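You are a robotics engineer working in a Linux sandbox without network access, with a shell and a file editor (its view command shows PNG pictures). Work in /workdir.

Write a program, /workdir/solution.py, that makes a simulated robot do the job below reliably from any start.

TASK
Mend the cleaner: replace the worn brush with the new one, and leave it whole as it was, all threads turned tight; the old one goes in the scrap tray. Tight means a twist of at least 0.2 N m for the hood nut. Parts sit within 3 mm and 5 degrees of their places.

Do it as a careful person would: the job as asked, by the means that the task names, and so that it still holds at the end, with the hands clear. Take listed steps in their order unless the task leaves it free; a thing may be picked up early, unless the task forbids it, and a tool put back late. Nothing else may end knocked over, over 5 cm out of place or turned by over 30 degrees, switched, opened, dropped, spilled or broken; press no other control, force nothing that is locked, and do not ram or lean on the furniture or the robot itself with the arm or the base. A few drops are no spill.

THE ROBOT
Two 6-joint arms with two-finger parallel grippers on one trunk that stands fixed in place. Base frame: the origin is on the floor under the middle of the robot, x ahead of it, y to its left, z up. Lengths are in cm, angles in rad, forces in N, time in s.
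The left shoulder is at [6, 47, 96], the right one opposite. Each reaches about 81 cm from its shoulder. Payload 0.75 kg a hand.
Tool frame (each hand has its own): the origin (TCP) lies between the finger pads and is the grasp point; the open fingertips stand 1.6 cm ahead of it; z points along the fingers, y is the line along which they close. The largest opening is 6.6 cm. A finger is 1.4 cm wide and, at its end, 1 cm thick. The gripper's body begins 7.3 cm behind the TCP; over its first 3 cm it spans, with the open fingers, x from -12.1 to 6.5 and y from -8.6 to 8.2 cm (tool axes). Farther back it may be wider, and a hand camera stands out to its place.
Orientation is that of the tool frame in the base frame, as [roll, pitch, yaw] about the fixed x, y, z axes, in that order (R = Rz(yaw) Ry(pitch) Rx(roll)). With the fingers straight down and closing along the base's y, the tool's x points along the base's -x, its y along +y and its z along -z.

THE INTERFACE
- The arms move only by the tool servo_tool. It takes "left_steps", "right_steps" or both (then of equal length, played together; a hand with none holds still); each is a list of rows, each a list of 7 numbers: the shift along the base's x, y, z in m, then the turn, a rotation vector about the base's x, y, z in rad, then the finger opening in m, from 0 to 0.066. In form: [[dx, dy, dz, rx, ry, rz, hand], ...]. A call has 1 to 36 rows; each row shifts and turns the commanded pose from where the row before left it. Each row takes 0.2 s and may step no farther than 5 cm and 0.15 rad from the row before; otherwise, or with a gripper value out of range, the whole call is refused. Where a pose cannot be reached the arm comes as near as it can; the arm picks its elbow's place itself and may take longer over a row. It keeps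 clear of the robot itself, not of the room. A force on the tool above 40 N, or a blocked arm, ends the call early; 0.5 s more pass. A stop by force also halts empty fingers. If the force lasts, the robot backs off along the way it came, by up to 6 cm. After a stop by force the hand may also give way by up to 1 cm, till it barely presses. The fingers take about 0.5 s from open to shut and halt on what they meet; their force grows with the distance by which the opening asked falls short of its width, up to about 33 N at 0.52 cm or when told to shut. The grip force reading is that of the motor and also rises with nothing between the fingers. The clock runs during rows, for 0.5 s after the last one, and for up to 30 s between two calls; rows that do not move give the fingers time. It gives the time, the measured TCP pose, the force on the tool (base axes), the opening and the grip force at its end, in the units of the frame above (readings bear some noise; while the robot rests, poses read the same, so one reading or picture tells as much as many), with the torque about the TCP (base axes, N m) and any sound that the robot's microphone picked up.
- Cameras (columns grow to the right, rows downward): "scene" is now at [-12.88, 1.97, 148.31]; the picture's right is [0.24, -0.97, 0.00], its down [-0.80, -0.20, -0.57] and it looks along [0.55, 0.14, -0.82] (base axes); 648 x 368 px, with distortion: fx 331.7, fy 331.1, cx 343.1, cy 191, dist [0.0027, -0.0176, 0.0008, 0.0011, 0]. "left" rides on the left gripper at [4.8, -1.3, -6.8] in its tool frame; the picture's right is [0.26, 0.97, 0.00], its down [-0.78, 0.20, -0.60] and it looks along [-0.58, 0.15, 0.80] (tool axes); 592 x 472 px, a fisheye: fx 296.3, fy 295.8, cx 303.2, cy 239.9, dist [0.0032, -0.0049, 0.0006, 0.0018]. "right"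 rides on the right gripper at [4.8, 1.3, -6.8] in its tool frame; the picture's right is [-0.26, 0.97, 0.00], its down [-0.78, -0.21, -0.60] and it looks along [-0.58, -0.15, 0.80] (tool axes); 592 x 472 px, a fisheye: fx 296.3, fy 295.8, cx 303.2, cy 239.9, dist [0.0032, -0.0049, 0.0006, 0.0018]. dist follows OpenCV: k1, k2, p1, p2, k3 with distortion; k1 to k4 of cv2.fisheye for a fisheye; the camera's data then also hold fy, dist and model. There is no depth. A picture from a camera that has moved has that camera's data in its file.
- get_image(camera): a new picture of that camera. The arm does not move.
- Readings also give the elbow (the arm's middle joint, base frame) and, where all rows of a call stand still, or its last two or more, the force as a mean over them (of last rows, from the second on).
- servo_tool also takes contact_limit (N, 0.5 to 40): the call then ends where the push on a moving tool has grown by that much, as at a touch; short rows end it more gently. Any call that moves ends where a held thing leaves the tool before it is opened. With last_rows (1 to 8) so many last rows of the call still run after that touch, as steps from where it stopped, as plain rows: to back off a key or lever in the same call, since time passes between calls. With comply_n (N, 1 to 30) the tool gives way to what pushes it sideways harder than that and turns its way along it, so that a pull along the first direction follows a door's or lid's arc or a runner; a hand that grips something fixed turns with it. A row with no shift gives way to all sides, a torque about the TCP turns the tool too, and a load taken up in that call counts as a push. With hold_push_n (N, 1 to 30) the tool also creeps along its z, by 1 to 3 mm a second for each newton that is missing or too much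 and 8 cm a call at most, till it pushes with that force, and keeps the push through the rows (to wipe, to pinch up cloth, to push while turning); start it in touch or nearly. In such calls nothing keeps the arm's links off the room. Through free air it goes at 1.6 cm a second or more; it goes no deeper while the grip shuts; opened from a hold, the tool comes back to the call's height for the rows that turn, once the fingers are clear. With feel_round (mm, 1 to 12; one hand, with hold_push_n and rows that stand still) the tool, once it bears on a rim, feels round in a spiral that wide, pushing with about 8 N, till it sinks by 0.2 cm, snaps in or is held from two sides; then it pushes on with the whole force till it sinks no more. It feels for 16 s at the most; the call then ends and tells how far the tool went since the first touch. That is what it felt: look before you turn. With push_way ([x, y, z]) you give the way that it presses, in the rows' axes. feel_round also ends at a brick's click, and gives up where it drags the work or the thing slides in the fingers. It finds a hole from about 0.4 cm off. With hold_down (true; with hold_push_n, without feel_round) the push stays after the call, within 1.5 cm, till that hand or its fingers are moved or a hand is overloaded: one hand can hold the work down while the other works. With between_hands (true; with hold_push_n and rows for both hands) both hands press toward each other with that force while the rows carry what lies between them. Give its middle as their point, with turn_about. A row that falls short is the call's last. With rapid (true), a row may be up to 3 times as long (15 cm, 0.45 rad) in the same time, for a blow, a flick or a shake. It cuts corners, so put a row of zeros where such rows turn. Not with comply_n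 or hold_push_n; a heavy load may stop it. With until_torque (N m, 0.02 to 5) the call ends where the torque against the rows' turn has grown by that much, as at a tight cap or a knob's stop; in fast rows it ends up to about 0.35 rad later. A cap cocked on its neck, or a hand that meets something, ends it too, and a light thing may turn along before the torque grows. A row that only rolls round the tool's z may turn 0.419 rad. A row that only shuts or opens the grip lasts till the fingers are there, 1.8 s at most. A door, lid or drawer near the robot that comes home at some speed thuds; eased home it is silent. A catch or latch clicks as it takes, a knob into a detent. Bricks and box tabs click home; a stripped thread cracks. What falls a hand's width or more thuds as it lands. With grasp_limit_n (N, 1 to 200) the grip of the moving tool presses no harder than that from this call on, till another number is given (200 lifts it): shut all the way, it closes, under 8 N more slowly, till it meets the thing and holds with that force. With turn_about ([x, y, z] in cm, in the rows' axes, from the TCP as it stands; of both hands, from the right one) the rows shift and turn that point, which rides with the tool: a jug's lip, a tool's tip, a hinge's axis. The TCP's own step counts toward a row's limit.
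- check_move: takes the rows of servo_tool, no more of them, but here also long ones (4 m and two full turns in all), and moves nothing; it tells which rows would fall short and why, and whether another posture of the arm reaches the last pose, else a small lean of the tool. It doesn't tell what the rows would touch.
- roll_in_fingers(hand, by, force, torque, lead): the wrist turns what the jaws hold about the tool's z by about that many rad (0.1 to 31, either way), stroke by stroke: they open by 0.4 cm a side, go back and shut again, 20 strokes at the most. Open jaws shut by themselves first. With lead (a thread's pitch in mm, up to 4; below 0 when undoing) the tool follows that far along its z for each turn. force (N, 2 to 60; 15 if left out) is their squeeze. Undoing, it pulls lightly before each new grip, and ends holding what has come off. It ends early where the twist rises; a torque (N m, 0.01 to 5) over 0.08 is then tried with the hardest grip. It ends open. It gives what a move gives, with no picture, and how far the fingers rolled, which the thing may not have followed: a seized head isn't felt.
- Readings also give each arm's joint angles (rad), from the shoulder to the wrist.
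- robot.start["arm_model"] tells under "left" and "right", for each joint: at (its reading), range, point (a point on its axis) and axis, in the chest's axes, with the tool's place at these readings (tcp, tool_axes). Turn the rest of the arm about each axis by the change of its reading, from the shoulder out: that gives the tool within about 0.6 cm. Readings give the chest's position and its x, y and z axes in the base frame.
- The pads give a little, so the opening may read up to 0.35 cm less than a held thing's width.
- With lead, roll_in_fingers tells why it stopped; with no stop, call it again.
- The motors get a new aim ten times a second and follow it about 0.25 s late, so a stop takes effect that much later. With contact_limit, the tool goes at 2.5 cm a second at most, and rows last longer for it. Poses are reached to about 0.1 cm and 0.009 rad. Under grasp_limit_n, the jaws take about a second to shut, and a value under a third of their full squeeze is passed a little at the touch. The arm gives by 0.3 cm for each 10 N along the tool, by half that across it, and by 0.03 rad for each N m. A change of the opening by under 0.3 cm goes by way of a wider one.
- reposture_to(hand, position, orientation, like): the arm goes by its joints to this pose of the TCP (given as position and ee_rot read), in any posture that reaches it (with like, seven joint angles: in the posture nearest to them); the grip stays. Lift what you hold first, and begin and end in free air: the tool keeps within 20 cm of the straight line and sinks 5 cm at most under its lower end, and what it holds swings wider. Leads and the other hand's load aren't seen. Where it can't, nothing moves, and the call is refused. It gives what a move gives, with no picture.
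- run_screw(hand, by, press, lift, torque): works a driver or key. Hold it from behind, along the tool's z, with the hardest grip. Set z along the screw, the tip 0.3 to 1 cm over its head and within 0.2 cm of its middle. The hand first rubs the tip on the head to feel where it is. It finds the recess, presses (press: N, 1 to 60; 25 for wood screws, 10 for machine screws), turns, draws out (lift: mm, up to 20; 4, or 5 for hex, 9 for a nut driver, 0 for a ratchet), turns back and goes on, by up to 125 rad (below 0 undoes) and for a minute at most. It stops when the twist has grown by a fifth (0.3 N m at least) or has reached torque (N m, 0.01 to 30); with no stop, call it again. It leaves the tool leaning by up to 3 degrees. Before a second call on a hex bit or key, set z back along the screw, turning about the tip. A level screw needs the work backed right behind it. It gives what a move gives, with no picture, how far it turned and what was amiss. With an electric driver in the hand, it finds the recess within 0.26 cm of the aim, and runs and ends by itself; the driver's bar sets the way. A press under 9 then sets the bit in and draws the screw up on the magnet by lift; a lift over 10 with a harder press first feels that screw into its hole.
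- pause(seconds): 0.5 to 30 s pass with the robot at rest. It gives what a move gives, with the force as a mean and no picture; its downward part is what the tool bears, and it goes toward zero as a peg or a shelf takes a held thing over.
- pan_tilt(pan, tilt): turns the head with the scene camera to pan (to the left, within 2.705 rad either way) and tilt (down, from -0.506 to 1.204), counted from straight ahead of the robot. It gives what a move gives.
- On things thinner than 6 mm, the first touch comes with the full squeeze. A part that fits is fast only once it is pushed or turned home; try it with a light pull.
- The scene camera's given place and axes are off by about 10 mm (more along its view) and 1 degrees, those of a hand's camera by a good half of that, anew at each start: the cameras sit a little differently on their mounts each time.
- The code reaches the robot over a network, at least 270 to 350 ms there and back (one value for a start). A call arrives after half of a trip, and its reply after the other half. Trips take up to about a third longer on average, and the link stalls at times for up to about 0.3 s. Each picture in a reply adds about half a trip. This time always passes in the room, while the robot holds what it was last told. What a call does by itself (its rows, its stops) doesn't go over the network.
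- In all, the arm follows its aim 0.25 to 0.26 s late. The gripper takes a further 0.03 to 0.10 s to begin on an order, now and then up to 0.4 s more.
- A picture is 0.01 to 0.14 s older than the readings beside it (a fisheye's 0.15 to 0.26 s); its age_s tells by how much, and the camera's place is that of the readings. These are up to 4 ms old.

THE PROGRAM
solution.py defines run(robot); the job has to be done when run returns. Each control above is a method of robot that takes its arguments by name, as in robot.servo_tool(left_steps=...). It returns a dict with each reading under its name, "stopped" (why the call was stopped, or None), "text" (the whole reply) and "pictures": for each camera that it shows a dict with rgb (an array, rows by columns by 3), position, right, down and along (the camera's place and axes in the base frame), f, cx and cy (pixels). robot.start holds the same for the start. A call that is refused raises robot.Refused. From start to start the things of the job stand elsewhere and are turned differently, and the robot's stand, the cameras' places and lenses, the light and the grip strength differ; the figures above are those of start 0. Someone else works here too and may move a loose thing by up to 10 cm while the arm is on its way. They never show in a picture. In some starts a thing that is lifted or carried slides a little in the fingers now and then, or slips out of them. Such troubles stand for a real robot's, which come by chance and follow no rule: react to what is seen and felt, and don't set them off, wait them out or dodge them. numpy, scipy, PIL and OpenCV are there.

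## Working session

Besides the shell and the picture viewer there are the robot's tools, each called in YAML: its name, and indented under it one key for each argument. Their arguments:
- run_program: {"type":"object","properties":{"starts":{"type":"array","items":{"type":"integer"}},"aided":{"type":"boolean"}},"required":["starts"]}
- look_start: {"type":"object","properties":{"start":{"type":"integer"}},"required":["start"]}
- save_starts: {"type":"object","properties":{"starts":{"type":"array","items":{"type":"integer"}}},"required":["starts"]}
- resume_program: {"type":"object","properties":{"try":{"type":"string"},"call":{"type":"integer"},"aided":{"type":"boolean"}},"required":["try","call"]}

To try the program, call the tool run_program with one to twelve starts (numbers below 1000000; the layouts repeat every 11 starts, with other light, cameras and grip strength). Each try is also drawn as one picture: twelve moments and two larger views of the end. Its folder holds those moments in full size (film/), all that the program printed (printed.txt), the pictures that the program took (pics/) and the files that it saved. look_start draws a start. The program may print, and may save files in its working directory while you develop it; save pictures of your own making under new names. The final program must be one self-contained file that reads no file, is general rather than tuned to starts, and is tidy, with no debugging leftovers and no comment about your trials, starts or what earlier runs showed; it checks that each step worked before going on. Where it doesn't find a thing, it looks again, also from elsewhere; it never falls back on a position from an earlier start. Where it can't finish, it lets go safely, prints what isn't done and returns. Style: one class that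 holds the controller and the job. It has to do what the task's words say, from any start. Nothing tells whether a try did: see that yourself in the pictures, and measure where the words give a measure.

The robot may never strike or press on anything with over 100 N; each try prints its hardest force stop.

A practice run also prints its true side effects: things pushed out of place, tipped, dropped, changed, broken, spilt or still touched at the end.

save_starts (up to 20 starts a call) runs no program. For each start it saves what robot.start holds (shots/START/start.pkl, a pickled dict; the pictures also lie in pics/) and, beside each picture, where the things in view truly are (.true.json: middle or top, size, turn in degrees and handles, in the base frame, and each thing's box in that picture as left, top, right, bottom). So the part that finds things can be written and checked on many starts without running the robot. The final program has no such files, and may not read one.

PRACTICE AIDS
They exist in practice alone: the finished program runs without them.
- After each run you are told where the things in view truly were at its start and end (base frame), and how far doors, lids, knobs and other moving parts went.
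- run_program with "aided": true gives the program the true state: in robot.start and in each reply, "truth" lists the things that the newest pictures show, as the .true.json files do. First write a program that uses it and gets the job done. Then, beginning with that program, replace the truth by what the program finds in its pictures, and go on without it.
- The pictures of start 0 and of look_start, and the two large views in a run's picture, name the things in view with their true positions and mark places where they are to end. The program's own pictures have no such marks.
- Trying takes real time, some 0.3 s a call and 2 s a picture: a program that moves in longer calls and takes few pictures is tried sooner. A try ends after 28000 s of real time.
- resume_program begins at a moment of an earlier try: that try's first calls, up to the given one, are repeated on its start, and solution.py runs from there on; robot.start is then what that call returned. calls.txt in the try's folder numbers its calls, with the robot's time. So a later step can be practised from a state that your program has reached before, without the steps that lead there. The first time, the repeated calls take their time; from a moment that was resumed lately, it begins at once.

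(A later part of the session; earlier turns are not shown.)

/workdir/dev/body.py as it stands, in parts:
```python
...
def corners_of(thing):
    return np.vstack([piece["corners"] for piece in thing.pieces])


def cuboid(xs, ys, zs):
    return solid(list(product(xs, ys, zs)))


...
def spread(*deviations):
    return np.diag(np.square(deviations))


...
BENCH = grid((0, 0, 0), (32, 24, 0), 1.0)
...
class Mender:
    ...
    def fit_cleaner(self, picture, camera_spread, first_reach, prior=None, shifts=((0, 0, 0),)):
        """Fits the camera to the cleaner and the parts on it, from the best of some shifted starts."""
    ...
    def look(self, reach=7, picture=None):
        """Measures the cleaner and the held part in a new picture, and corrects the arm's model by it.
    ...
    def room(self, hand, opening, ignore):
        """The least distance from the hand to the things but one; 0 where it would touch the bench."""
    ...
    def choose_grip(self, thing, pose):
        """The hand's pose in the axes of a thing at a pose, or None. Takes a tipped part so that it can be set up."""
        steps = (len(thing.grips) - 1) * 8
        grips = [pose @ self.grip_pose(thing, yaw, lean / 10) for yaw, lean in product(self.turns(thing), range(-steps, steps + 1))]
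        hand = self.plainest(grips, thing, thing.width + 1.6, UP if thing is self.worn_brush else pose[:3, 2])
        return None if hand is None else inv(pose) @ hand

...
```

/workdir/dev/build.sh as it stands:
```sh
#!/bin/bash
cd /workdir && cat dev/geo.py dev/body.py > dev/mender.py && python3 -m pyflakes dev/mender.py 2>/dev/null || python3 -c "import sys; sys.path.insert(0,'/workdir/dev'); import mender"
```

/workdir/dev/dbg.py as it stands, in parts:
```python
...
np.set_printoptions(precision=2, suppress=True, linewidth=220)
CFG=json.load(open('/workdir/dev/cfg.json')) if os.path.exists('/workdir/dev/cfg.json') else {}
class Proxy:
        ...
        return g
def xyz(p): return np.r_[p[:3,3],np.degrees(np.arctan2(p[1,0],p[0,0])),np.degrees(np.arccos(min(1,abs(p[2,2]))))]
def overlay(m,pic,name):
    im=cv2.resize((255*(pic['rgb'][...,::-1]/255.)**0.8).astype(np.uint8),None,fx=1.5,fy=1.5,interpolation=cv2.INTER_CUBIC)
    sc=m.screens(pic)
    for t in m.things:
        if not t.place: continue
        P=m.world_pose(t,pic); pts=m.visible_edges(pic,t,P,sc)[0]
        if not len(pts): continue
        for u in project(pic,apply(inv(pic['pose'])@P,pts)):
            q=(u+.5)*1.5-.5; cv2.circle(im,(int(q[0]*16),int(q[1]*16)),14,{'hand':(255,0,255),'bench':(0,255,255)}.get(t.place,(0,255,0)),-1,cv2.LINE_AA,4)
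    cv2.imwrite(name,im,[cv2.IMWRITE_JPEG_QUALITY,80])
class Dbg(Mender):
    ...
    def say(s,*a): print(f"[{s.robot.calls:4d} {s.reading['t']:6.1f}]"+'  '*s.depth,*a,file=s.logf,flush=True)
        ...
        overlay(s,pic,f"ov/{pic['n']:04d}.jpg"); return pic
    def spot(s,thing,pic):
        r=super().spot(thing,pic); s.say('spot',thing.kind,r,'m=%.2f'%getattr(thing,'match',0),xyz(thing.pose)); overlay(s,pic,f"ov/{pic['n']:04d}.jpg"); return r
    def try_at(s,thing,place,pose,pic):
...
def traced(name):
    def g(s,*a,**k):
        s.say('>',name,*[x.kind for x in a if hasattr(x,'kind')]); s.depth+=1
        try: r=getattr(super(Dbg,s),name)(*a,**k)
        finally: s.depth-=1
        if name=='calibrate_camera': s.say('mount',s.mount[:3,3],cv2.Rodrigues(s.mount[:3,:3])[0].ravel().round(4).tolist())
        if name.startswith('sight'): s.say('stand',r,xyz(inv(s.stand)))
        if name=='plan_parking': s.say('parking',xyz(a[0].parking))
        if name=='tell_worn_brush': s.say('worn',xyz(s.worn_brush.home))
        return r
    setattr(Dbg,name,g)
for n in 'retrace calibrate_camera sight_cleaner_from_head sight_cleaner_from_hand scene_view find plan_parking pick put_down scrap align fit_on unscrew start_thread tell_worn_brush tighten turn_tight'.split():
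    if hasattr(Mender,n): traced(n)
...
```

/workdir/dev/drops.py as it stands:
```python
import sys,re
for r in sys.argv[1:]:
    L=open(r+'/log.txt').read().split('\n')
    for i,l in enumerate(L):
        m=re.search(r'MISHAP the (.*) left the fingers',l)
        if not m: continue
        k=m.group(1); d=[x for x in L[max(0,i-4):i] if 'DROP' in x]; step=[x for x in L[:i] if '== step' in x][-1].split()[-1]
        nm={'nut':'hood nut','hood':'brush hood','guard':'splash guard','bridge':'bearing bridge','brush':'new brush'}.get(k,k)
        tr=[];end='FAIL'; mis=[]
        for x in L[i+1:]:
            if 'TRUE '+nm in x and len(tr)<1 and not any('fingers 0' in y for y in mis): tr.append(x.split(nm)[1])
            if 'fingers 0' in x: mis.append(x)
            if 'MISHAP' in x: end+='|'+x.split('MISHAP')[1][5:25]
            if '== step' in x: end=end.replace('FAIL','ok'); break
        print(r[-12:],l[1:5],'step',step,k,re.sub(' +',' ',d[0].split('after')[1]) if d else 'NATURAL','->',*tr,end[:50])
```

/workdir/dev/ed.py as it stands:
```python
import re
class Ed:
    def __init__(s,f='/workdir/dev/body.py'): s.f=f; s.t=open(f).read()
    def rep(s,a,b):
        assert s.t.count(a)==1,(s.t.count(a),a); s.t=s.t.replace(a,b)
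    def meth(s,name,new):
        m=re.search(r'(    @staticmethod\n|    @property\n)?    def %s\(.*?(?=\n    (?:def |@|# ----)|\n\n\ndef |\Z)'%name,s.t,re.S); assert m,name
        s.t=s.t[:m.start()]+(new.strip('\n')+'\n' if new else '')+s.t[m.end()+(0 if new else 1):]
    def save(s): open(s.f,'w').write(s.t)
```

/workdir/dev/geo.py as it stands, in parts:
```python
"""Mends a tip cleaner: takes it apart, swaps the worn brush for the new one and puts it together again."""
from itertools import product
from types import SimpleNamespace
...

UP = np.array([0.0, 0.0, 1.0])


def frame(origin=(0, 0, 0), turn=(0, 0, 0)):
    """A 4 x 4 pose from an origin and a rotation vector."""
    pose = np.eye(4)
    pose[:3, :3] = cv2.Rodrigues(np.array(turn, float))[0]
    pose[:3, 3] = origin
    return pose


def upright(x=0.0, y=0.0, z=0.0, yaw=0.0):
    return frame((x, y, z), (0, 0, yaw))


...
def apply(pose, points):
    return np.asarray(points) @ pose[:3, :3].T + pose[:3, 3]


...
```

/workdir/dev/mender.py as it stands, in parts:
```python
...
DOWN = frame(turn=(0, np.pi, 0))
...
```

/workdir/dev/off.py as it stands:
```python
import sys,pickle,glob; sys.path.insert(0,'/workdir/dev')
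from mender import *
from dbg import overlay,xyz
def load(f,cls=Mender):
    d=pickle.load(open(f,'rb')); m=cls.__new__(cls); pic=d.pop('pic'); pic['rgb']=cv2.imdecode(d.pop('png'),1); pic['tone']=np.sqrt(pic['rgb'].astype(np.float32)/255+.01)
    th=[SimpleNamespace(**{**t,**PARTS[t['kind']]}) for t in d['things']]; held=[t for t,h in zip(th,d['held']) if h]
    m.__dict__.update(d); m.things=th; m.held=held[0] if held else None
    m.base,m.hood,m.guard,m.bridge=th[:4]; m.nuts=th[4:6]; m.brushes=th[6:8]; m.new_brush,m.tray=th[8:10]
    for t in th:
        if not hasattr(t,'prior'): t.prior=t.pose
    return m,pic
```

```bash
cd /workdir/dev && cat > /tmp/e1.py <<'EOF'
import sys; sys.path.insert(0,'/workdir/dev')
from ed import Ed
g=Ed('/workdir/dev/geo.py')
g.rep("from itertools import product","from itertools import islice, product")
g.rep("UP = np.array([0.0, 0.0, 1.0])\n","UP = np.array([0.0, 0.0, 1.0])\nQUARTER = np.pi / 2\n")
g.save()
e=Ed()
e.rep('''def cuboid(xs''','''def top_of(thing):
    """The point over a thing's middle at the height of its highest corner."""
    middle = apply(thing.pose, thing.pieces[0]["corners"].mean(0))
    return np.r_[middle[:2], apply(thing.pose, corners_of(thing))[:, 2].max()]


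def resting(thing, tilt):
    """The pose of a thing that is tipped about its y and lies on the origin."""
    pose = frame(turn=(0, tilt, 0)) @ frame(-thing.pieces[0]["corners"].mean(0))
    return frame(-UP * apply(pose, corners_of(thing))[:, 2].min()) @ pose


def attitudes_of(thing, tilt, yaw):
    """The resting poses of a tipped thing that differ in outline, turned to either side of a yaw."""
    count = 31 if not thing.round else 13 if abs(tilt) == QUARTER else 1
    return [upright(yaw=yaw + step * np.pi / count) @ resting(thing, tilt) for step in np.arange(count) - count // 2]


def cuboid(xs''')
e.save()
d=Ed('/workdir/dev/dbg.py')
d.rep("""    def spot(s,thing,pic):
        r=super().spot(thing,pic); s.say('spot',thing.kind,r,""","""    def spot(s,thing,pic,far=True):
        r=super().spot(thing,pic,far); s.say('spot',thing.kind,r,thing.place,""")
d.rep("'bench':(0,255,255)}","'bench':(0,255,255),'astray':(0,128,255)}")
d.rep("for n in 'retrace calibrate_camera","for n in 'drag park calibrate_camera")
d.rep("""        if name=='plan_parking': s.say('parking',xyz(a[0].parking))\n""","")
d.rep("np.arccos(min(1,abs(p[2,2])))","np.arccos(np.clip(p[2,2],-1,1))")
d.save()
o=Ed('/workdir/dev/off.py')
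o.rep("        if not hasattr(t,'prior'): t.prior=t.pose\n","""        if not hasattr(t,'prior'): t.prior=t.pose
        if not hasattr(t,'fallen'): t.fallen=False
    m.worn_brush=next((t for t in th if t.kind=='worn brush'),None)
    if not hasattr(m,'foreign'): m.foreign=np.zeros(len(BENCH),bool)
""")
o.save()
EOF
python3 /tmp/e1.py && ./build.sh && echo built; ls /workdir/runs | tail -30; dev=1; ./sl 027_start122 218 240 | head -80
```

```text
built
025_start106
025_start107
025_start108
025_start109
025_start110
025_start111
026_start112
026_start113
026_start114
026_start115
026_start116
026_start117
026_start118
026_start119
026_start120
026_start121
026_start122
026_start123
027_start122
027_start124
027_start125
027_start126
027_start127
027_start128
027_start129
027_start130
027_start131
027_start132
027_start134
027_start135
[218 478.2] move 3 [0.38 -0.06 9.9 -179.73 0.05] err [-0. 0.05 -0.26] F [16.3 -12.6 -1.3] gap 6.58
[219 480.4] move 3 [0.38 -0.06 9.9 -179.73 0.05] err [-0.01 0.12 -0.09] F [-5.1 3.8 -3.1] gap 6.58
[220 480.4] TRUE brush hood [(-0.07, 0.07, 7.4, 0.0, 0)]
[220 482.2] fingers 0 {} 5.18 33.0 [0.37 0.06 9.81 -179.51 0.37]
[221 482.2] !! servo_tool stopped in row 12 (left hand): the held thing left the tool; the commanded pose is now the measured one []
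[221 485.3] push 9 [0.37 0.04 20.12 -179.49 3.83] err [0.03 -0.03 -0.05] F [8.1 -6.5 2.8] gap 0.0
[221 485.3] MISHAP the hood left the fingers
[223 487.8] fingers 1.6 {} 1.58 0.1 [0.4 0.01 20.02 -179.64 3.66]
[224 489.2] fingers 6.6 {} 6.57 0.0 [0.4 0.01 20.02 -179.64 3.66]
[224 489.2] > retrace hood
[225 491.8] move 4 [0.35 0.02 16.2 -180. 0.8 ] err [-0.02 0.05 -0.65] F [3. -2. -0.5] gap 6.57
[226 491.8] look m=0.26 hand [0.33 0.07 15.55 179.93 0.1 ] corr [0. 0. 0.] 0.0deg
[226 491.8] try hood cleaner m=0.15 [-0.04 -0.04 4.31 0.11 0.03]
[226 491.8] > pick hood
[227 493.8] fingers 6.800000000000001 {} 6.57 0.1 [0.33 0.04 15.67 179.93 0.27]
[227 493.8] > find hood
[227 493.8] > scene_view
[228 496.0] push 3 [0.33 0.05 16.2 179.93 0.7 ] err [-0.01 0.05 -0.07] F [-7.3 5.3 -3.7] gap 6.57
[229 499.7] move 10 [20. 9. 22. -180. 0.] err [0.1 -0.07 0.62] F [-17.2 4.1 -4.8] gap 6.57
[230 499.7] fitc m=0.47 [-53.56 37.88 74.63]
[230 499.7] search 0.41 [17.8 -5.6 0. -20.32 0. ] 7.7s
[230 499.7] spot hood False m=0.00 [0. 0. 4.3 0. 0. ]
[231 512.2] move 8 [4. 1.97 18.6 157.19 0.15] err [-0.07 0.22 -0.37] F [2.6 -2.4 -0.4] gap 6.57
[232 512.2] TRUE worn brush [(-1.77, -0.07, 6.7, 0.0, 0)]
[232 512.2] look m=0.09 hand [3.93 2.19 18.23 157.02 0.54] corr [0. 0. 0.] 0.0deg
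[232 512.2] search 0.47 [9.2 -4. 0. -78.39 0. ] 3.8s
[232 512.2] try hood bench m=0.29 [8.84 -3.59 -0.03 -83.66 0.07]
[232 512.2] spot hood False m=0.29 [0. 0. 4.3 0. 0. ]
[233 520.8] move 8 [-12.01 7.95 18.6 140.03 0.25] err [0.04 -0.18 0.02] F [1.4 -0.7 -1.5] gap 6.57
[234 520.8] look m=0.19 hand [-11.98 7.78 18.61 140.11 0.17] corr [0. 0. 0.] 0.0deg
[234 520.8] search 0.52 [3.6 -5.2 0. -2.9 0. ] 5.8s
[234 520.8] try hood bench m=0.22 [3.33 -5.01 -0. -2.12 0.05]
[234 520.8] spot hood False m=0.22 [0. 0. 4.3 0. 0. ]
[235 531.7] move 12 [18. 7.99 18.6 172.84 0.05] err [-0.16 -0.04 -0.02] F [4.5 -1.9 0.9] gap 6.57
[236 531.7] look m=0.50 hand [17.84 7.95 18.58 172.52 0.22] corr [0. 0. 0.] 0.0deg
[236 531.7] search 0.38 [15.2 -18.2 0. -8.71 0. ] 1.9s
[236 531.7] spot hood False m=0.00 [0. 0. 4.3 0. 0. ]
[237 539.2] move 16 [-0.11 5.94 18.6 50.51 0.66] err [0.07 -0.07 -0.24] F [3.7 -2.2 -1. ] gap 6.57
[238 539.2] look m=0.20 hand [-0.04 5.87 18.36 50.48 1.08] corr [0. 0. 0.] 0.0deg
[238 539.2] search 0.44 [2.4 -5.2 0. -2.9 0. ] 5.7s
[238 539.2] spot hood False m=0.00 [0. 0. 4.3 0. 0. ]
[239 551.2] move 17 [-0.04 0.1 18.6 -126.92 2.65] err [-0.02 -0. 0.01] F [-8.7 6.6 -4.7] gap 6.57
[240 551.2] look m=0.20 hand [-0.06 0.1 18.61 -126.82 2.38] corr [0. 0. 0.] 0.0deg
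[240 551.2] search 0.29 [31.8 -6.6 0. -90. 0. ] 4.9s
[240 551.2] spot hood False m=0.00 [0. 0. 4.3 0. 0. ]
```

```bash
cd /workdir/dev && cat > t_spot.py <<'EOF'
import os; os.environ['OMP_NUM_THREADS']='1'
import sys,time
from off import *
np.set_printoptions(precision=2,suppress=True,linewidth=200)
class M(Mender):
    def try_at(s,thing,place,pose,pic):
        a=xyz(pose); r=super().try_at(thing,place,pose,pic); print('   try',place,a,'->',xyz(thing.pose),'m=%.2f'%r); return r
    def search(s,*a,**k):
        t=time.process_time(); r=super().search(*a,**k); print('   search %.2f'%r[0],'%.1fs'%(time.process_time()-t)); return r
def go(run,call,idx,out,fallen=True):
    m,pic=load(f'/workdir/runs/{run}/ov/{call:04d}.pkl',M)
    t=m.things[idx]
    if fallen: t.place=None; t.fallen=True; m.held=None
    t0=time.process_time()
    if pic['model']=='fisheye': m.look(picture=pic)
    else: m.fit_cleaner(pic, spread(1.2, 1.2, 1.2, 0.015, 0.015, 0.015), 3)
    r=m.spot(t,pic)
    print(run,call,t.kind,r,t.place,xyz(t.pose),'cleaner m=%.2f'%pic['match'],'%.1fs'%(time.process_time()-t0))
    if r:
        t0=time.process_time(); g=m.choose_grip(t,t.pose)
        print('  grip',None if g is None else (xyz(t.pose@g@DOWN), 'room %.2f'%m.room(t.pose@g,t.width+1.6,t)),'%.1fs'%(time.process_time()-t0))
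    overlay(m,pic,out); return m,pic,t
if __name__=='__main__':
    for i,a in enumerate(sys.argv[1:]):
        r,c,k=a.split(':'); go(r,int(c),int(k),f'/tmp/o{i}.jpg')
EOF
python3 t_spot.py 027_start122:226:1 027_start122:232:1 027_start122:236:1 027_start122:238:1 027_start122:230:1; cat mont.py; nproc
```

```text
   search 0.53 4.1s
   try bench [ 11.8    4.8    0.   -81.29   0.  ] -> [ 12.02   4.75   0.01 -81.97   0.09] m=0.25
   search 0.65 0.4s
   try astray [2.2  0.4  4.3  5.81 0.  ] -> [1.93 0.02 4.59 4.11 3.76] m=0.28
   search 0.75 0.4s
   try astray [2.   0.4  6.2  5.81 0.  ] -> [2.31 0.11 5.97 7.37 4.77] m=0.17
   search 0.75 0.4s
   try astray [1.38 0.36 5.32 5.81 8.02] -> [1.49 0.07 5.33 4.89 6.78] m=0.18
   search 0.73 0.4s
   try astray [1.17 0.8  7.22 0.   8.02] -> [ 1.18  0.46  7.14  1.86 10.16] m=0.08
   search 0.48 3.7s
   try astray [10.58  3.97  1.02 87.1   8.02] -> [10.64  4.63  1.05 94.11  3.45] m=0.30
   search 0.74 0.3s
   try astray [0.62 0.44 5.32 5.81 8.02] -> [0.76 0.16 5.31 5.62 9.09] m=0.85
027_start122 226 hood True astray [0.76 0.16 5.31 5.62 9.09] cleaner m=0.26 10.8s
  grip (array([ 0.24,  0.4 , 10.89,  5.62,  9.09]), 'room 1.64') 0.0s
   search 0.49 3.7s
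   try bench [  9.2   -3.8    0.   -81.29   0.  ] -> [  8.85  -3.59  -0.03 -83.66   0.07] m=0.29
   search 0.79 0.4s
   try astray [ 0.8  -0.    4.3   5.81  0.  ] -> [1.34 0.22 4.44 7.31 9.88] m=0.33
   search 0.84 0.4s
   try astray [-0.4  1.2  6.2  0.   0. ] -> [-0.42  0.7   6.42 -1.19  4.9 ] m=0.39
   search 0.79 0.4s
   try astray [0.18 0.16 5.32 5.81 8.02] -> [0.04 0.21 5.65 5.11 8.38] m=0.44
   search 0.87 0.4s
   try astray [-1.03  1.2   7.22  0.    8.02] -> [-0.75  0.2   6.93 -0.33 11.2 ] m=0.56
   search 0.37 3.5s
   search 0.86 0.4s
   try astray [0.62 0.44 5.32 5.81 8.02] -> [0.72 0.23 5.29 5.62 8.69] m=0.96
027_start122 232 hood True astray [0.72 0.23 5.29 5.62 8.69] cleaner m=0.09 9.6s
  grip (array([ 0.24,  0.45, 10.88,  5.62,  8.69]), 'room 1.61') 0.0s
   search 0.38 1.5s
   search 0.09 0.5s
   search 0.04 0.4s
   search 0.02 0.3s
   search 0.01 0.4s
   search 0.38 1.5s
   search 0.08 0.4s
   search 0.03 0.4s
   search 0.40 1.6s
027_start122 236 hood False None [0.  0.  4.3 0.  0. ] cleaner m=0.50 7.2s
   search 0.37 4.8s
   search 0.82 0.4s
   try astray [-0.    1.2   4.3  11.61  0.  ] -> [ 0.19  0.72  4.5  12.19  4.64] m=0.41
   search 0.76 0.3s
   try astray [-0.4  1.6  6.2  0.   0. ] -> [-0.24  1.23  6.63  2.79  6.98] m=0.26
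   search 0.71 0.3s
   try astray [-0.03  0.    5.32  0.    8.02] -> [ 0.06 -0.35  4.94 -1.09  8.19] m=0.27
   search 0.70 0.4s
   try astray [-2.91 -3.21  7.22 75.48  8.02] -> [-2.95 -3.06  7.38 75.36  7.82] m=0.18
   search 0.40 4.9s
   search 0.93 0.4s
   try astray [0.82 0.84 5.32 5.81 8.02] -> [0.7  0.19 5.37 5.56 8.76] m=0.94
027_start122 238 hood True astray [0.7  0.19 5.37 5.56 8.76] cleaner m=0.20 11.9s
  grip (array([ 0.21,  0.41, 10.95,  5.56,  8.76]), 'room 1.69') 0.0s
   search 0.44 6.9s
   search 0.92 0.4s
   try astray [ 1.6 -0.8  4.3  0.   0. ] -> [ 1.73 -0.78  4.51  5.22 10.25] m=0.81
   search 0.90 0.3s
   try astray [0.27 0.27 6.2  0.   0.  ] -> [-0.04  0.37  6.18  1.1   3.73] m=0.59
   search 0.89 0.3s
   try astray [ 0.37 -0.2   5.32  0.    8.02] -> [ 0.7  -0.18  5.46 -0.07  4.63] m=0.59
   search 0.89 0.3s
   try astray [-1.03  0.8   7.22  0.    8.02] -> [-1.01  1.04  7.23 -1.06  3.96] m=0.60
   search 0.40 5.9s
   search 0.92 0.3s
   try astray [ 1.42 -0.36  5.32  5.81  8.02] -> [ 1.01 -0.26  5.24  4.61  9.2 ] m=0.82
   search 0.91 0.3s
   try astray [-1.17  1.2   7.22  0.    8.02] -> [-0.89  1.07  7.09  2.74  5.74] m=0.82
   search 0.40 6.3s
027_start122 230 hood True astray [-0.89  1.07  7.09  2.74  5.74] cleaner m=0.44 21.5s
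  grip (array([-1.07,  1.26, 12.69,  2.74,  5.74]), 'room 1.63') 0.0s
import sys
from PIL import Image, ImageDraw
# mont.py out cols scale rot files...
out,cols,sc,rot=sys.argv[1],int(sys.argv[2]),float(sys.argv[3]),int(sys.argv[4])
ims=[]
for f in sys.argv[5:]:
    crop=None
    if ':' in f: f,c=f.split(':'); crop=tuple(map(int,c.split(',')))
    import glob; f=sorted(glob.glob(f))[0]
    im=Image.open(f).convert('RGB')
    if crop: im=im.crop(crop)
    im=im.resize((int(im.width*sc),int(im.height*sc)),Image.LANCZOS).rotate(rot,expand=True)
    ImageDraw.Draw(im).text((3,3),f.split('/')[-1],fill=(255,255,0))
    ims.append(im)
W=max(i.width for i in ims);H=max(i.height for i in ims)
m=Image.new('RGB',(W*cols,H*((len(ims)+cols-1)//cols)))
for k,i in enumerate(ims): m.paste(i,((k%cols)*W,(k//cols)*H))
m.save(out)
2
```

```bash
cd /workdir/dev && python3 mont.py /tmp/m.png 2 0.9 0 /tmp/o0.jpg /tmp/o1.jpg /tmp/o3.jpg /tmp/o4.jpg
```

```text
(no output)
```

View /tmp/m.png

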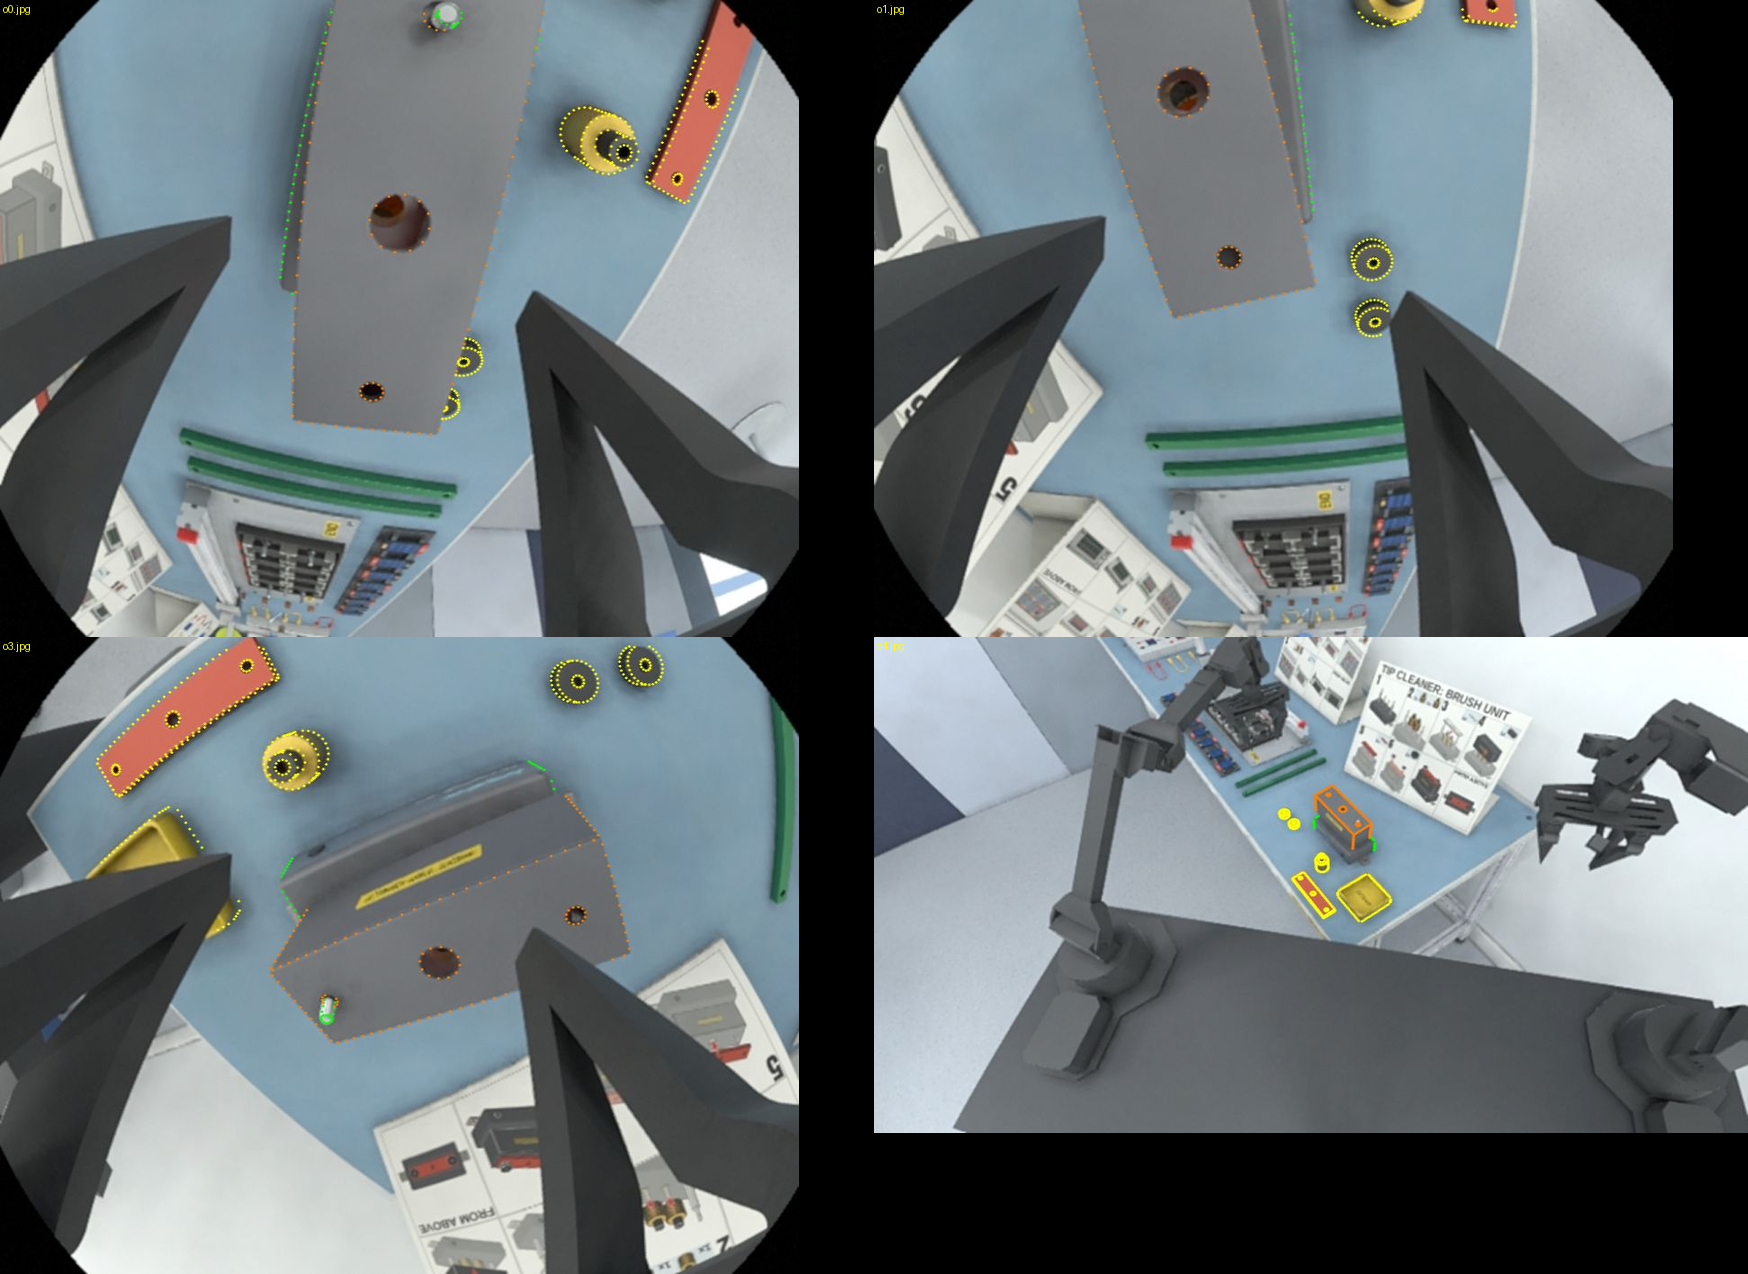

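```bash
cd /workdir/dev && ./sl 027_start129 248 270 | grep -v "move\|fingers" | head -40; python3 drops.py ../runs/026_* | cut -c1-200
```

```text
[250 535.3] TRUE worn brush [(-1.77, 0.07, 6.8, 0.0, 1)]
[251 540.1] push 9 [-1.41 0.27 19.55 179.81 2.25] err [-0.04 0. -0.13] F [13.6 -10.8 2.6] gap 0.0
[252 540.1] !! servo_tool stopped in row 1 (left hand): the held thing left the tool; the commanded pose is now the measured one []
[254 544.0] > retrace worn brush
[256 546.5] look m=0.90 hand [-1.37 0.11 16.4 -179.8 0.32] corr [-0. 0.03 0.03] 0.1deg
[256 546.5] try worn brush cleaner m=0.07 [-1.79 -0.04 4.39 -0. 0.02]
[256 546.5] > pick worn brush
[257 548.5] > find worn brush
[257 548.5] > scene_view
[259 552.3] fitc m=0.92 [-51.83 39.31 75.9 ]
[259 552.3] search 0.68 [-3.6 15.2 0. 0. 0. ] 0.1s
[259 552.3] try worn brush bench m=0.46 [-3.87 15.46 -0. 0. 0.01]
[259 552.3] spot worn brush True m=0.46 [-3.87 15.46 -0. 0. 0.01]
[261 560.6] look m=0.90 hand [-3.85 15.18 16.29 89.81 12.06] corr [-0.02 -0.02 -0.1 ] 0.1deg
[261 560.6] try worn brush bench m=0.17 [-3.87 15.7 -0. 0.01 0.02]
[261 560.6] search 0.45 [-3.87 14.71 0. 0. 0. ] 0.0s
[261 560.6] try worn brush bench m=0.13 [-3.76 14.86 0.01 -0. 0.03]
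[261 560.6] search 0.52 [-4.8 12.8 0. 0. 0. ] 0.1s
[261 560.6] try worn brush bench m=0.14 [-4.65 12.76 0. 0. 0.02]
[261 560.6] spot worn brush False m=0.17 [-3.87 15.46 -0. 0. 0.01]
[263 567.6] look m=0.92 hand [3.94 2.03 18.73 160.11 0.48] corr [-0. 0.03 0.1 ] 0.2deg
[263 567.6] try worn brush bench m=0.25 [-4.01 15.32 0.01 0. 0.01]
[263 567.6] search 0.00 [-4.25 14.82 0. 0. 0. ] 0.0s
[263 567.6] search 0.48 [-1.2 5.6 0. 0. 0. ] 0.1s
[263 567.6] try worn brush bench m=0.61 [-1.12 5.32 0.01 0.02 0.01]
[263 567.6] spot worn brush True m=0.61 [-1.12 5.32 0.01 0.02 0.01]
[263 567.6] MISHAP the hand has no room at the worn brush
[265 573.1] > pick worn brush
[266 574.2] > find worn brush
[266 574.2] MISHAP the hand has no room at the worn brush
[268 578.3] > pick worn brush
[269 579.4] > find worn brush
[269 579.4] MISHAP the hand has no room at the worn brush
026_start112   91 step 1 nut  15.4 at [ 5.46 6.78 15.92 -144.39 1.88] ->  [(5.52, -0.0, 11.9, 0.0, 0), (4.88, 13.36, 0.8, -9.0, 180)] ok
026_start112  210 step 3 guard  9.5 at [-2.59 0.62 15.6 -0.04 2.2 ] -> ok
026_start112  268 step 5 bridge  15.3 at [ 8.22 3.66 15.3 -0.06 1.5 ] -> FAIL|hand has no room at |hand has no room at |han
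026_start113  169 step 2 nut  10.1 at [ -1.49 0.64 15.55 -92.9 2.34] -> FAIL|nut has moved|nut has moved|nut has moved|nut
026_start114  209 step 4 hood  11.9 at [ 0.52 -0.11 15.91 0.07 5.4 ] ->  [(-0.0, -0.14, 7.4, 0.0, 1)] ok
026_start114  265 step 7 worn brush NATURAL ->  [(-1.7, -0.0, 6.7, 0.0, 1)] ok|worn brush left the 
026_start114  283 step 7 worn brush  7.1 at [-1.67 -0.03 12.56 -0.17 1.66] ->  [(-1.7, -0.0, 6.7, -1.0, 1)] ok
026_start114  342 step 9 bridge  23.7 at [-8.45 8.36 14.68 -0.09 1.04] -> FAIL|bridge has moved|bridge has moved|bridge wasn
026_start115  194 step 3 guard  12.7 at [ 5.24 2.8 15.28 -0.02 3.09] -> FAIL|hand has no room at |hand has no room at |han
026_start116   91 step 1 nut  14.6 at [ -9.79 10.67 15.59 -117.1 1.49] ->  [(5.59, -0.07, 11.9, 0.0, 0), (-9.19, 8.91, 0.7, 85.0, 0)] ok
026_start117   96 step 1 nut  20.1 at [ -15.39 10.76 15.6 -123.08 1.61] -> FAIL|hand has no room at |hand has no room at |han
026_start118   89 step 1 nut  1.9 at [ -5.58 -0.44 14.77 -74.43 1.46] -> FAIL|hand has no room at |hand has no room at |han
026_start119   92 step 1 nut  11.9 at [ 2.33 2.84 15.3 -131.66 1.6 ] -> FAIL|hand has no room at |hand has no room at |han
026_start120  103 step 1 nut  21.1 at [ -3.76 14.89 15.39 -135.33 0.92] ->  [(5.66, -0.0, 11.9, 0.0, 0), (-3.82, 13.29, 0.8, -65.0, 1)] ok
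026_start120  200 step 2 nut  3.8 at [ 6.75 -0.28 15.27 -73.37 9.52] -> FAIL|hand has no room at |hand has no room at |han
026_start121   93 step 1 nut  18.2 at [ -10.64 14.02 15.31 -129.27 1.07] ->  [(5.52, -0.0, 11.9, 0.0, 0), (-9.9, 12.73, 0.7, 71.0, 0)] ok
026_start121  197 step 2 nut  28.7 at [ -14.9 13.81 15.39 -144.04 1.08] ->  [(-9.9, 11.03, 0.7, 115.0, 180), (-20.22, 17.54, 0.7, 89.0, 0)] ok
026_start121  271 step 5 bridge  4.9 at [ 0.08 -0.1 15.13 -0.16 0.86] ->  [(0.0, -0.0, 9.7, 0.0, 1)] ok
026_start121  352 step 9 bridge  12.2 at [-16.89 -6.03 12.69 0.13 2.18] ->  [(-16.97, -5.66, 0.4, 0.0, 0)] ok
026_start121  397 step 10 hood  14.1 at [-0.03 10.54 14.92 0.64 1.05] ->  [(-0.14, 10.89, 3.1, 1.0, 0)] ok
026_start121  452 step 11 guard  26.4 at [ 7.43 2.17 15.13 0.01 0.83] -> FAIL|hand has no room at |hand has no room at |han
026_start123   94 step 1 nut  20.8 at [ 8.7 11.12 15.61 -139.65 1.29] ->  [(5.52, -0.0, 11.9, 0.0, 0), (7.42, 8.7, 0.8, 56.0, 0)] ok
026_start123  223 step 3 guard  33.1 at [-16.85 11.35 7.02 -0.16 0.91] ->  [(-16.9, 11.1, 0.4, 0.0, 0)] ok
026_start123  269 step 4 hood  15.7 at [ 0.32 3.08 16.17 0.07 3.8 ] ->  [(-80.75, 61.66, -71.0, -32.0, 180)] FAIL|hand has no room at |hand has no room at |han
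```

```bash
cd /workdir/dev && cat > /tmp/w.py <<'EOF'
import sys; sys.path.insert(0,'/workdir/dev')
from off import *
m,p=load('/workdir/runs/027_start129/ov/0256.pkl'); print([t.kind for t in m.things])
EOF
python3 /tmp/w.py; python3 t_spot.py 027_start129:256:6 027_start129:263:6 027_start129:259:6 027_start129:261:6;  python3 mont.py /tmp/m.png 2 0.9 0 /tmp/o0.jpg /tmp/o1.jpg /tmp/o2.jpg /tmp/o3.jpg
```

```text
['base', 'hood', 'guard', 'bridge', 'nut', 'nut', 'worn brush', 'brush', 'brush', 'tray']
   search 0.46 0.1s
   try bench [27.2 11.2  0.   0.   0. ] -> [27.21 11.08 -0.01  0.    0.03] m=0.38
   search 0.92 0.0s
   try astray [ 0.4 -0.8  4.4  0.   0. ] -> [ 0.44 -0.6   4.18 -0.06  2.9 ] m=0.47
   search 0.98 0.0s
   try astray [-1.6 -0.8  9.9  0.   0. ] -> [-1.43 -0.78  9.6  -0.    0.86] m=0.28
   search 0.98 0.2s
   try astray [  0.62   0.67   5.76 -83.08  90.  ] -> [ 0.82  0.72  5.63 96.89 91.51] m=0.19
   search 0.98 0.2s
   try astray [-2.64 -1.16 11.26 13.85 90.  ] -> [  -2.41   -1.31   10.99 -161.89   91.77] m=0.32
   search 0.63 0.7s
   try astray [ -2.04   7.22   1.35 -55.38  90.  ] -> [ -1.89   7.37   1.59 106.05  90.51] m=0.61
   search 0.98 0.2s
   try astray [  0.98  -2.27   5.76 -83.08  90.  ] -> [  1.01  -2.28   5.78 -82.85  89.2 ] m=0.30
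   search 0.98 0.2s
   try astray [ 0.24 -0.44 11.26 13.85 90.  ] -> [ 0.29 -0.52 11.07 13.4  87.33] m=0.20
   search 0.63 0.7s
   try astray [ -0.36   4.78   1.35 -55.38  90.  ] -> [ -0.69   4.64   1.53 117.26  91.47] m=0.56
027_start129 256 worn brush False None [-1.73  0.    4.4   0.    0.  ] cleaner m=0.90 2.6s
   search 0.48 0.1s
   try bench [-1.2  5.6  0.   0.   0. ] -> [-1.12  5.32  0.01  0.02  0.01] m=0.61
   search 0.90 0.0s
   try astray [ 0.4 -0.8  4.4  0.   0. ] -> [ 0.47 -0.73  4.34  0.    0.85] m=0.36
   search 0.82 0.0s
   try astray [ 1.6 -0.2  9.9  0.   0. ] -> [ 1.79 -0.29  9.91  0.1   1.95] m=0.17
   search 0.91 0.2s
   try astray [-0.04 -1.22  5.76 55.39 90.  ] -> [   0.32   -1.46    5.76 -117.9    90.65] m=0.35
   search 0.91 0.1s
   try astray [ -0.24   1.22  11.26 -55.38  90.  ] -> [ -0.15   1.23  11.61 -58.54  88.69] m=0.29
   search 0.69 0.4s
   try astray [ -1.73   7.39   1.35 -69.23  90.  ] -> [ -1.9    7.41   1.38 -67.75  88.94] m=0.64
   search 0.91 0.2s
   try astray [ 1.64  1.22  5.76 55.39 90.  ] -> [   1.85    1.15    5.76 -124.15   91.87] m=0.31
   search 0.91 0.2s
   try astray [  1.44  -1.22  11.26 -55.38  90.  ] -> [  1.44  -1.31  11.64 121.3   91.92] m=0.26
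   search 0.69 0.5s
   try astray [ -0.67   4.61   1.35 -69.23  90.  ] -> [ -0.85   4.62   1.51 108.94  90.93] m=0.64
027_start129 263 worn brush False None [-3.87 15.46 -0.    0.    0.01] cleaner m=0.92 2.1s
   search 0.68 0.1s
   try bench [-3.4 15.2  0.   0.   0. ] -> [-3.85 15.45 -0.    0.    0.01] m=0.49
   search 0.90 0.0s
   try astray [ 5.  -0.   4.4  0.   0. ] -> [ 4.38 -0.53  4.36  0.08 11.24] m=0.70
   search 0.89 0.0s
   try astray [0.8 2.6 9.9 0.  0. ] -> [ 0.53  2.05  9.9  -0.95 10.41] m=0.74
   search 0.97 0.2s
   try astray [ 4.67 -2.19  5.76 69.23 90.  ] -> [   4.32   -2.34    5.69 -115.83   94.55] m=0.53
   search 0.97 0.2s
   try astray [ 0.27  0.81 11.26 69.23 90.  ] -> [  -0.2     0.72   11.13 -115.86   95.45] m=0.54
   search 0.70 1.2s
   try astray [ -4.64  15.56   1.35 -13.85  90.  ] -> [ -5.17  15.92   1.24 -14.19  88.74] m=0.66
   search 0.97 0.2s
   try astray [ 5.73  0.59  5.76 69.23 90.  ] -> [ 5.54  0.48  5.73 63.03 88.06] m=0.53
   search 0.97 0.2s
   try astray [ 1.33  3.59 11.26 69.23 90.  ] -> [ 0.9   3.55 11.15 62.91 85.88] m=0.52
   search 0.70 1.3s
   try astray [ -1.76  14.84   1.35 -13.85  90.  ] -> [ -2.11  15.16   1.25 -17.9   85.47] m=0.36
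027_start129 259 worn brush True astray [ 0.53  2.05  9.9  -0.95 10.41] cleaner m=0.92 3.8s
  grip (array([ 1.22,  2.82, 14.97, 44.6 ,  1.28]), 'room 2.80') 0.4s
   search 0.52 0.1s
   try bench [-4.8 12.8  0.   0.   0. ] -> [-4.65 12.76  0.    0.    0.02] m=0.15
   search 0.90 0.0s
   try astray [ 0.8 -4.   4.4  0.   0. ] -> [ 0.61 -4.07  4.47 -0.19  4.15] m=0.39
   search 0.93 0.0s
   try astray [ 4.  -3.2  9.9  0.   0. ] -> [ 3.69 -2.85 10.18 -0.09  5.19] m=0.39
   search 0.92 0.2s
   try astray [-1.88 -0.    5.76  0.   90.  ] -> [-1.92  0.54  6.04 10.39 82.94] m=0.31
   search 0.95 0.2s
   try astray [  2.96  -3.64  11.26 -13.84  90.  ] -> [  3.07  -3.76  11.15 -13.86  89.34] m=0.43
   search 0.55 1.2s
   try astray [ 0.62 12.93  1.35 83.08 90.  ] -> [ 0.59 12.95  1.45 79.27 89.64] m=0.12
   search 0.92 0.2s
   try astray [ 1.08  0.    5.76  0.   90.  ] -> [   0.97    0.12    5.76 -165.92   90.28] m=0.40
   search 0.95 0.2s
   try astray [  5.84  -4.36  11.26 -13.84  90.  ] -> [  6.11  -4.28  11.29 172.08  93.05] m=0.46
   search 0.55 1.2s
   try astray [ 0.98 15.87  1.35 83.08 90.  ] -> [ 1.1  15.85  1.44 79.35 88.38] m=0.17
027_start129 261 worn brush False None [-3.87 15.46 -0.    0.    0.01] cleaner m=0.90 3.9s
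```

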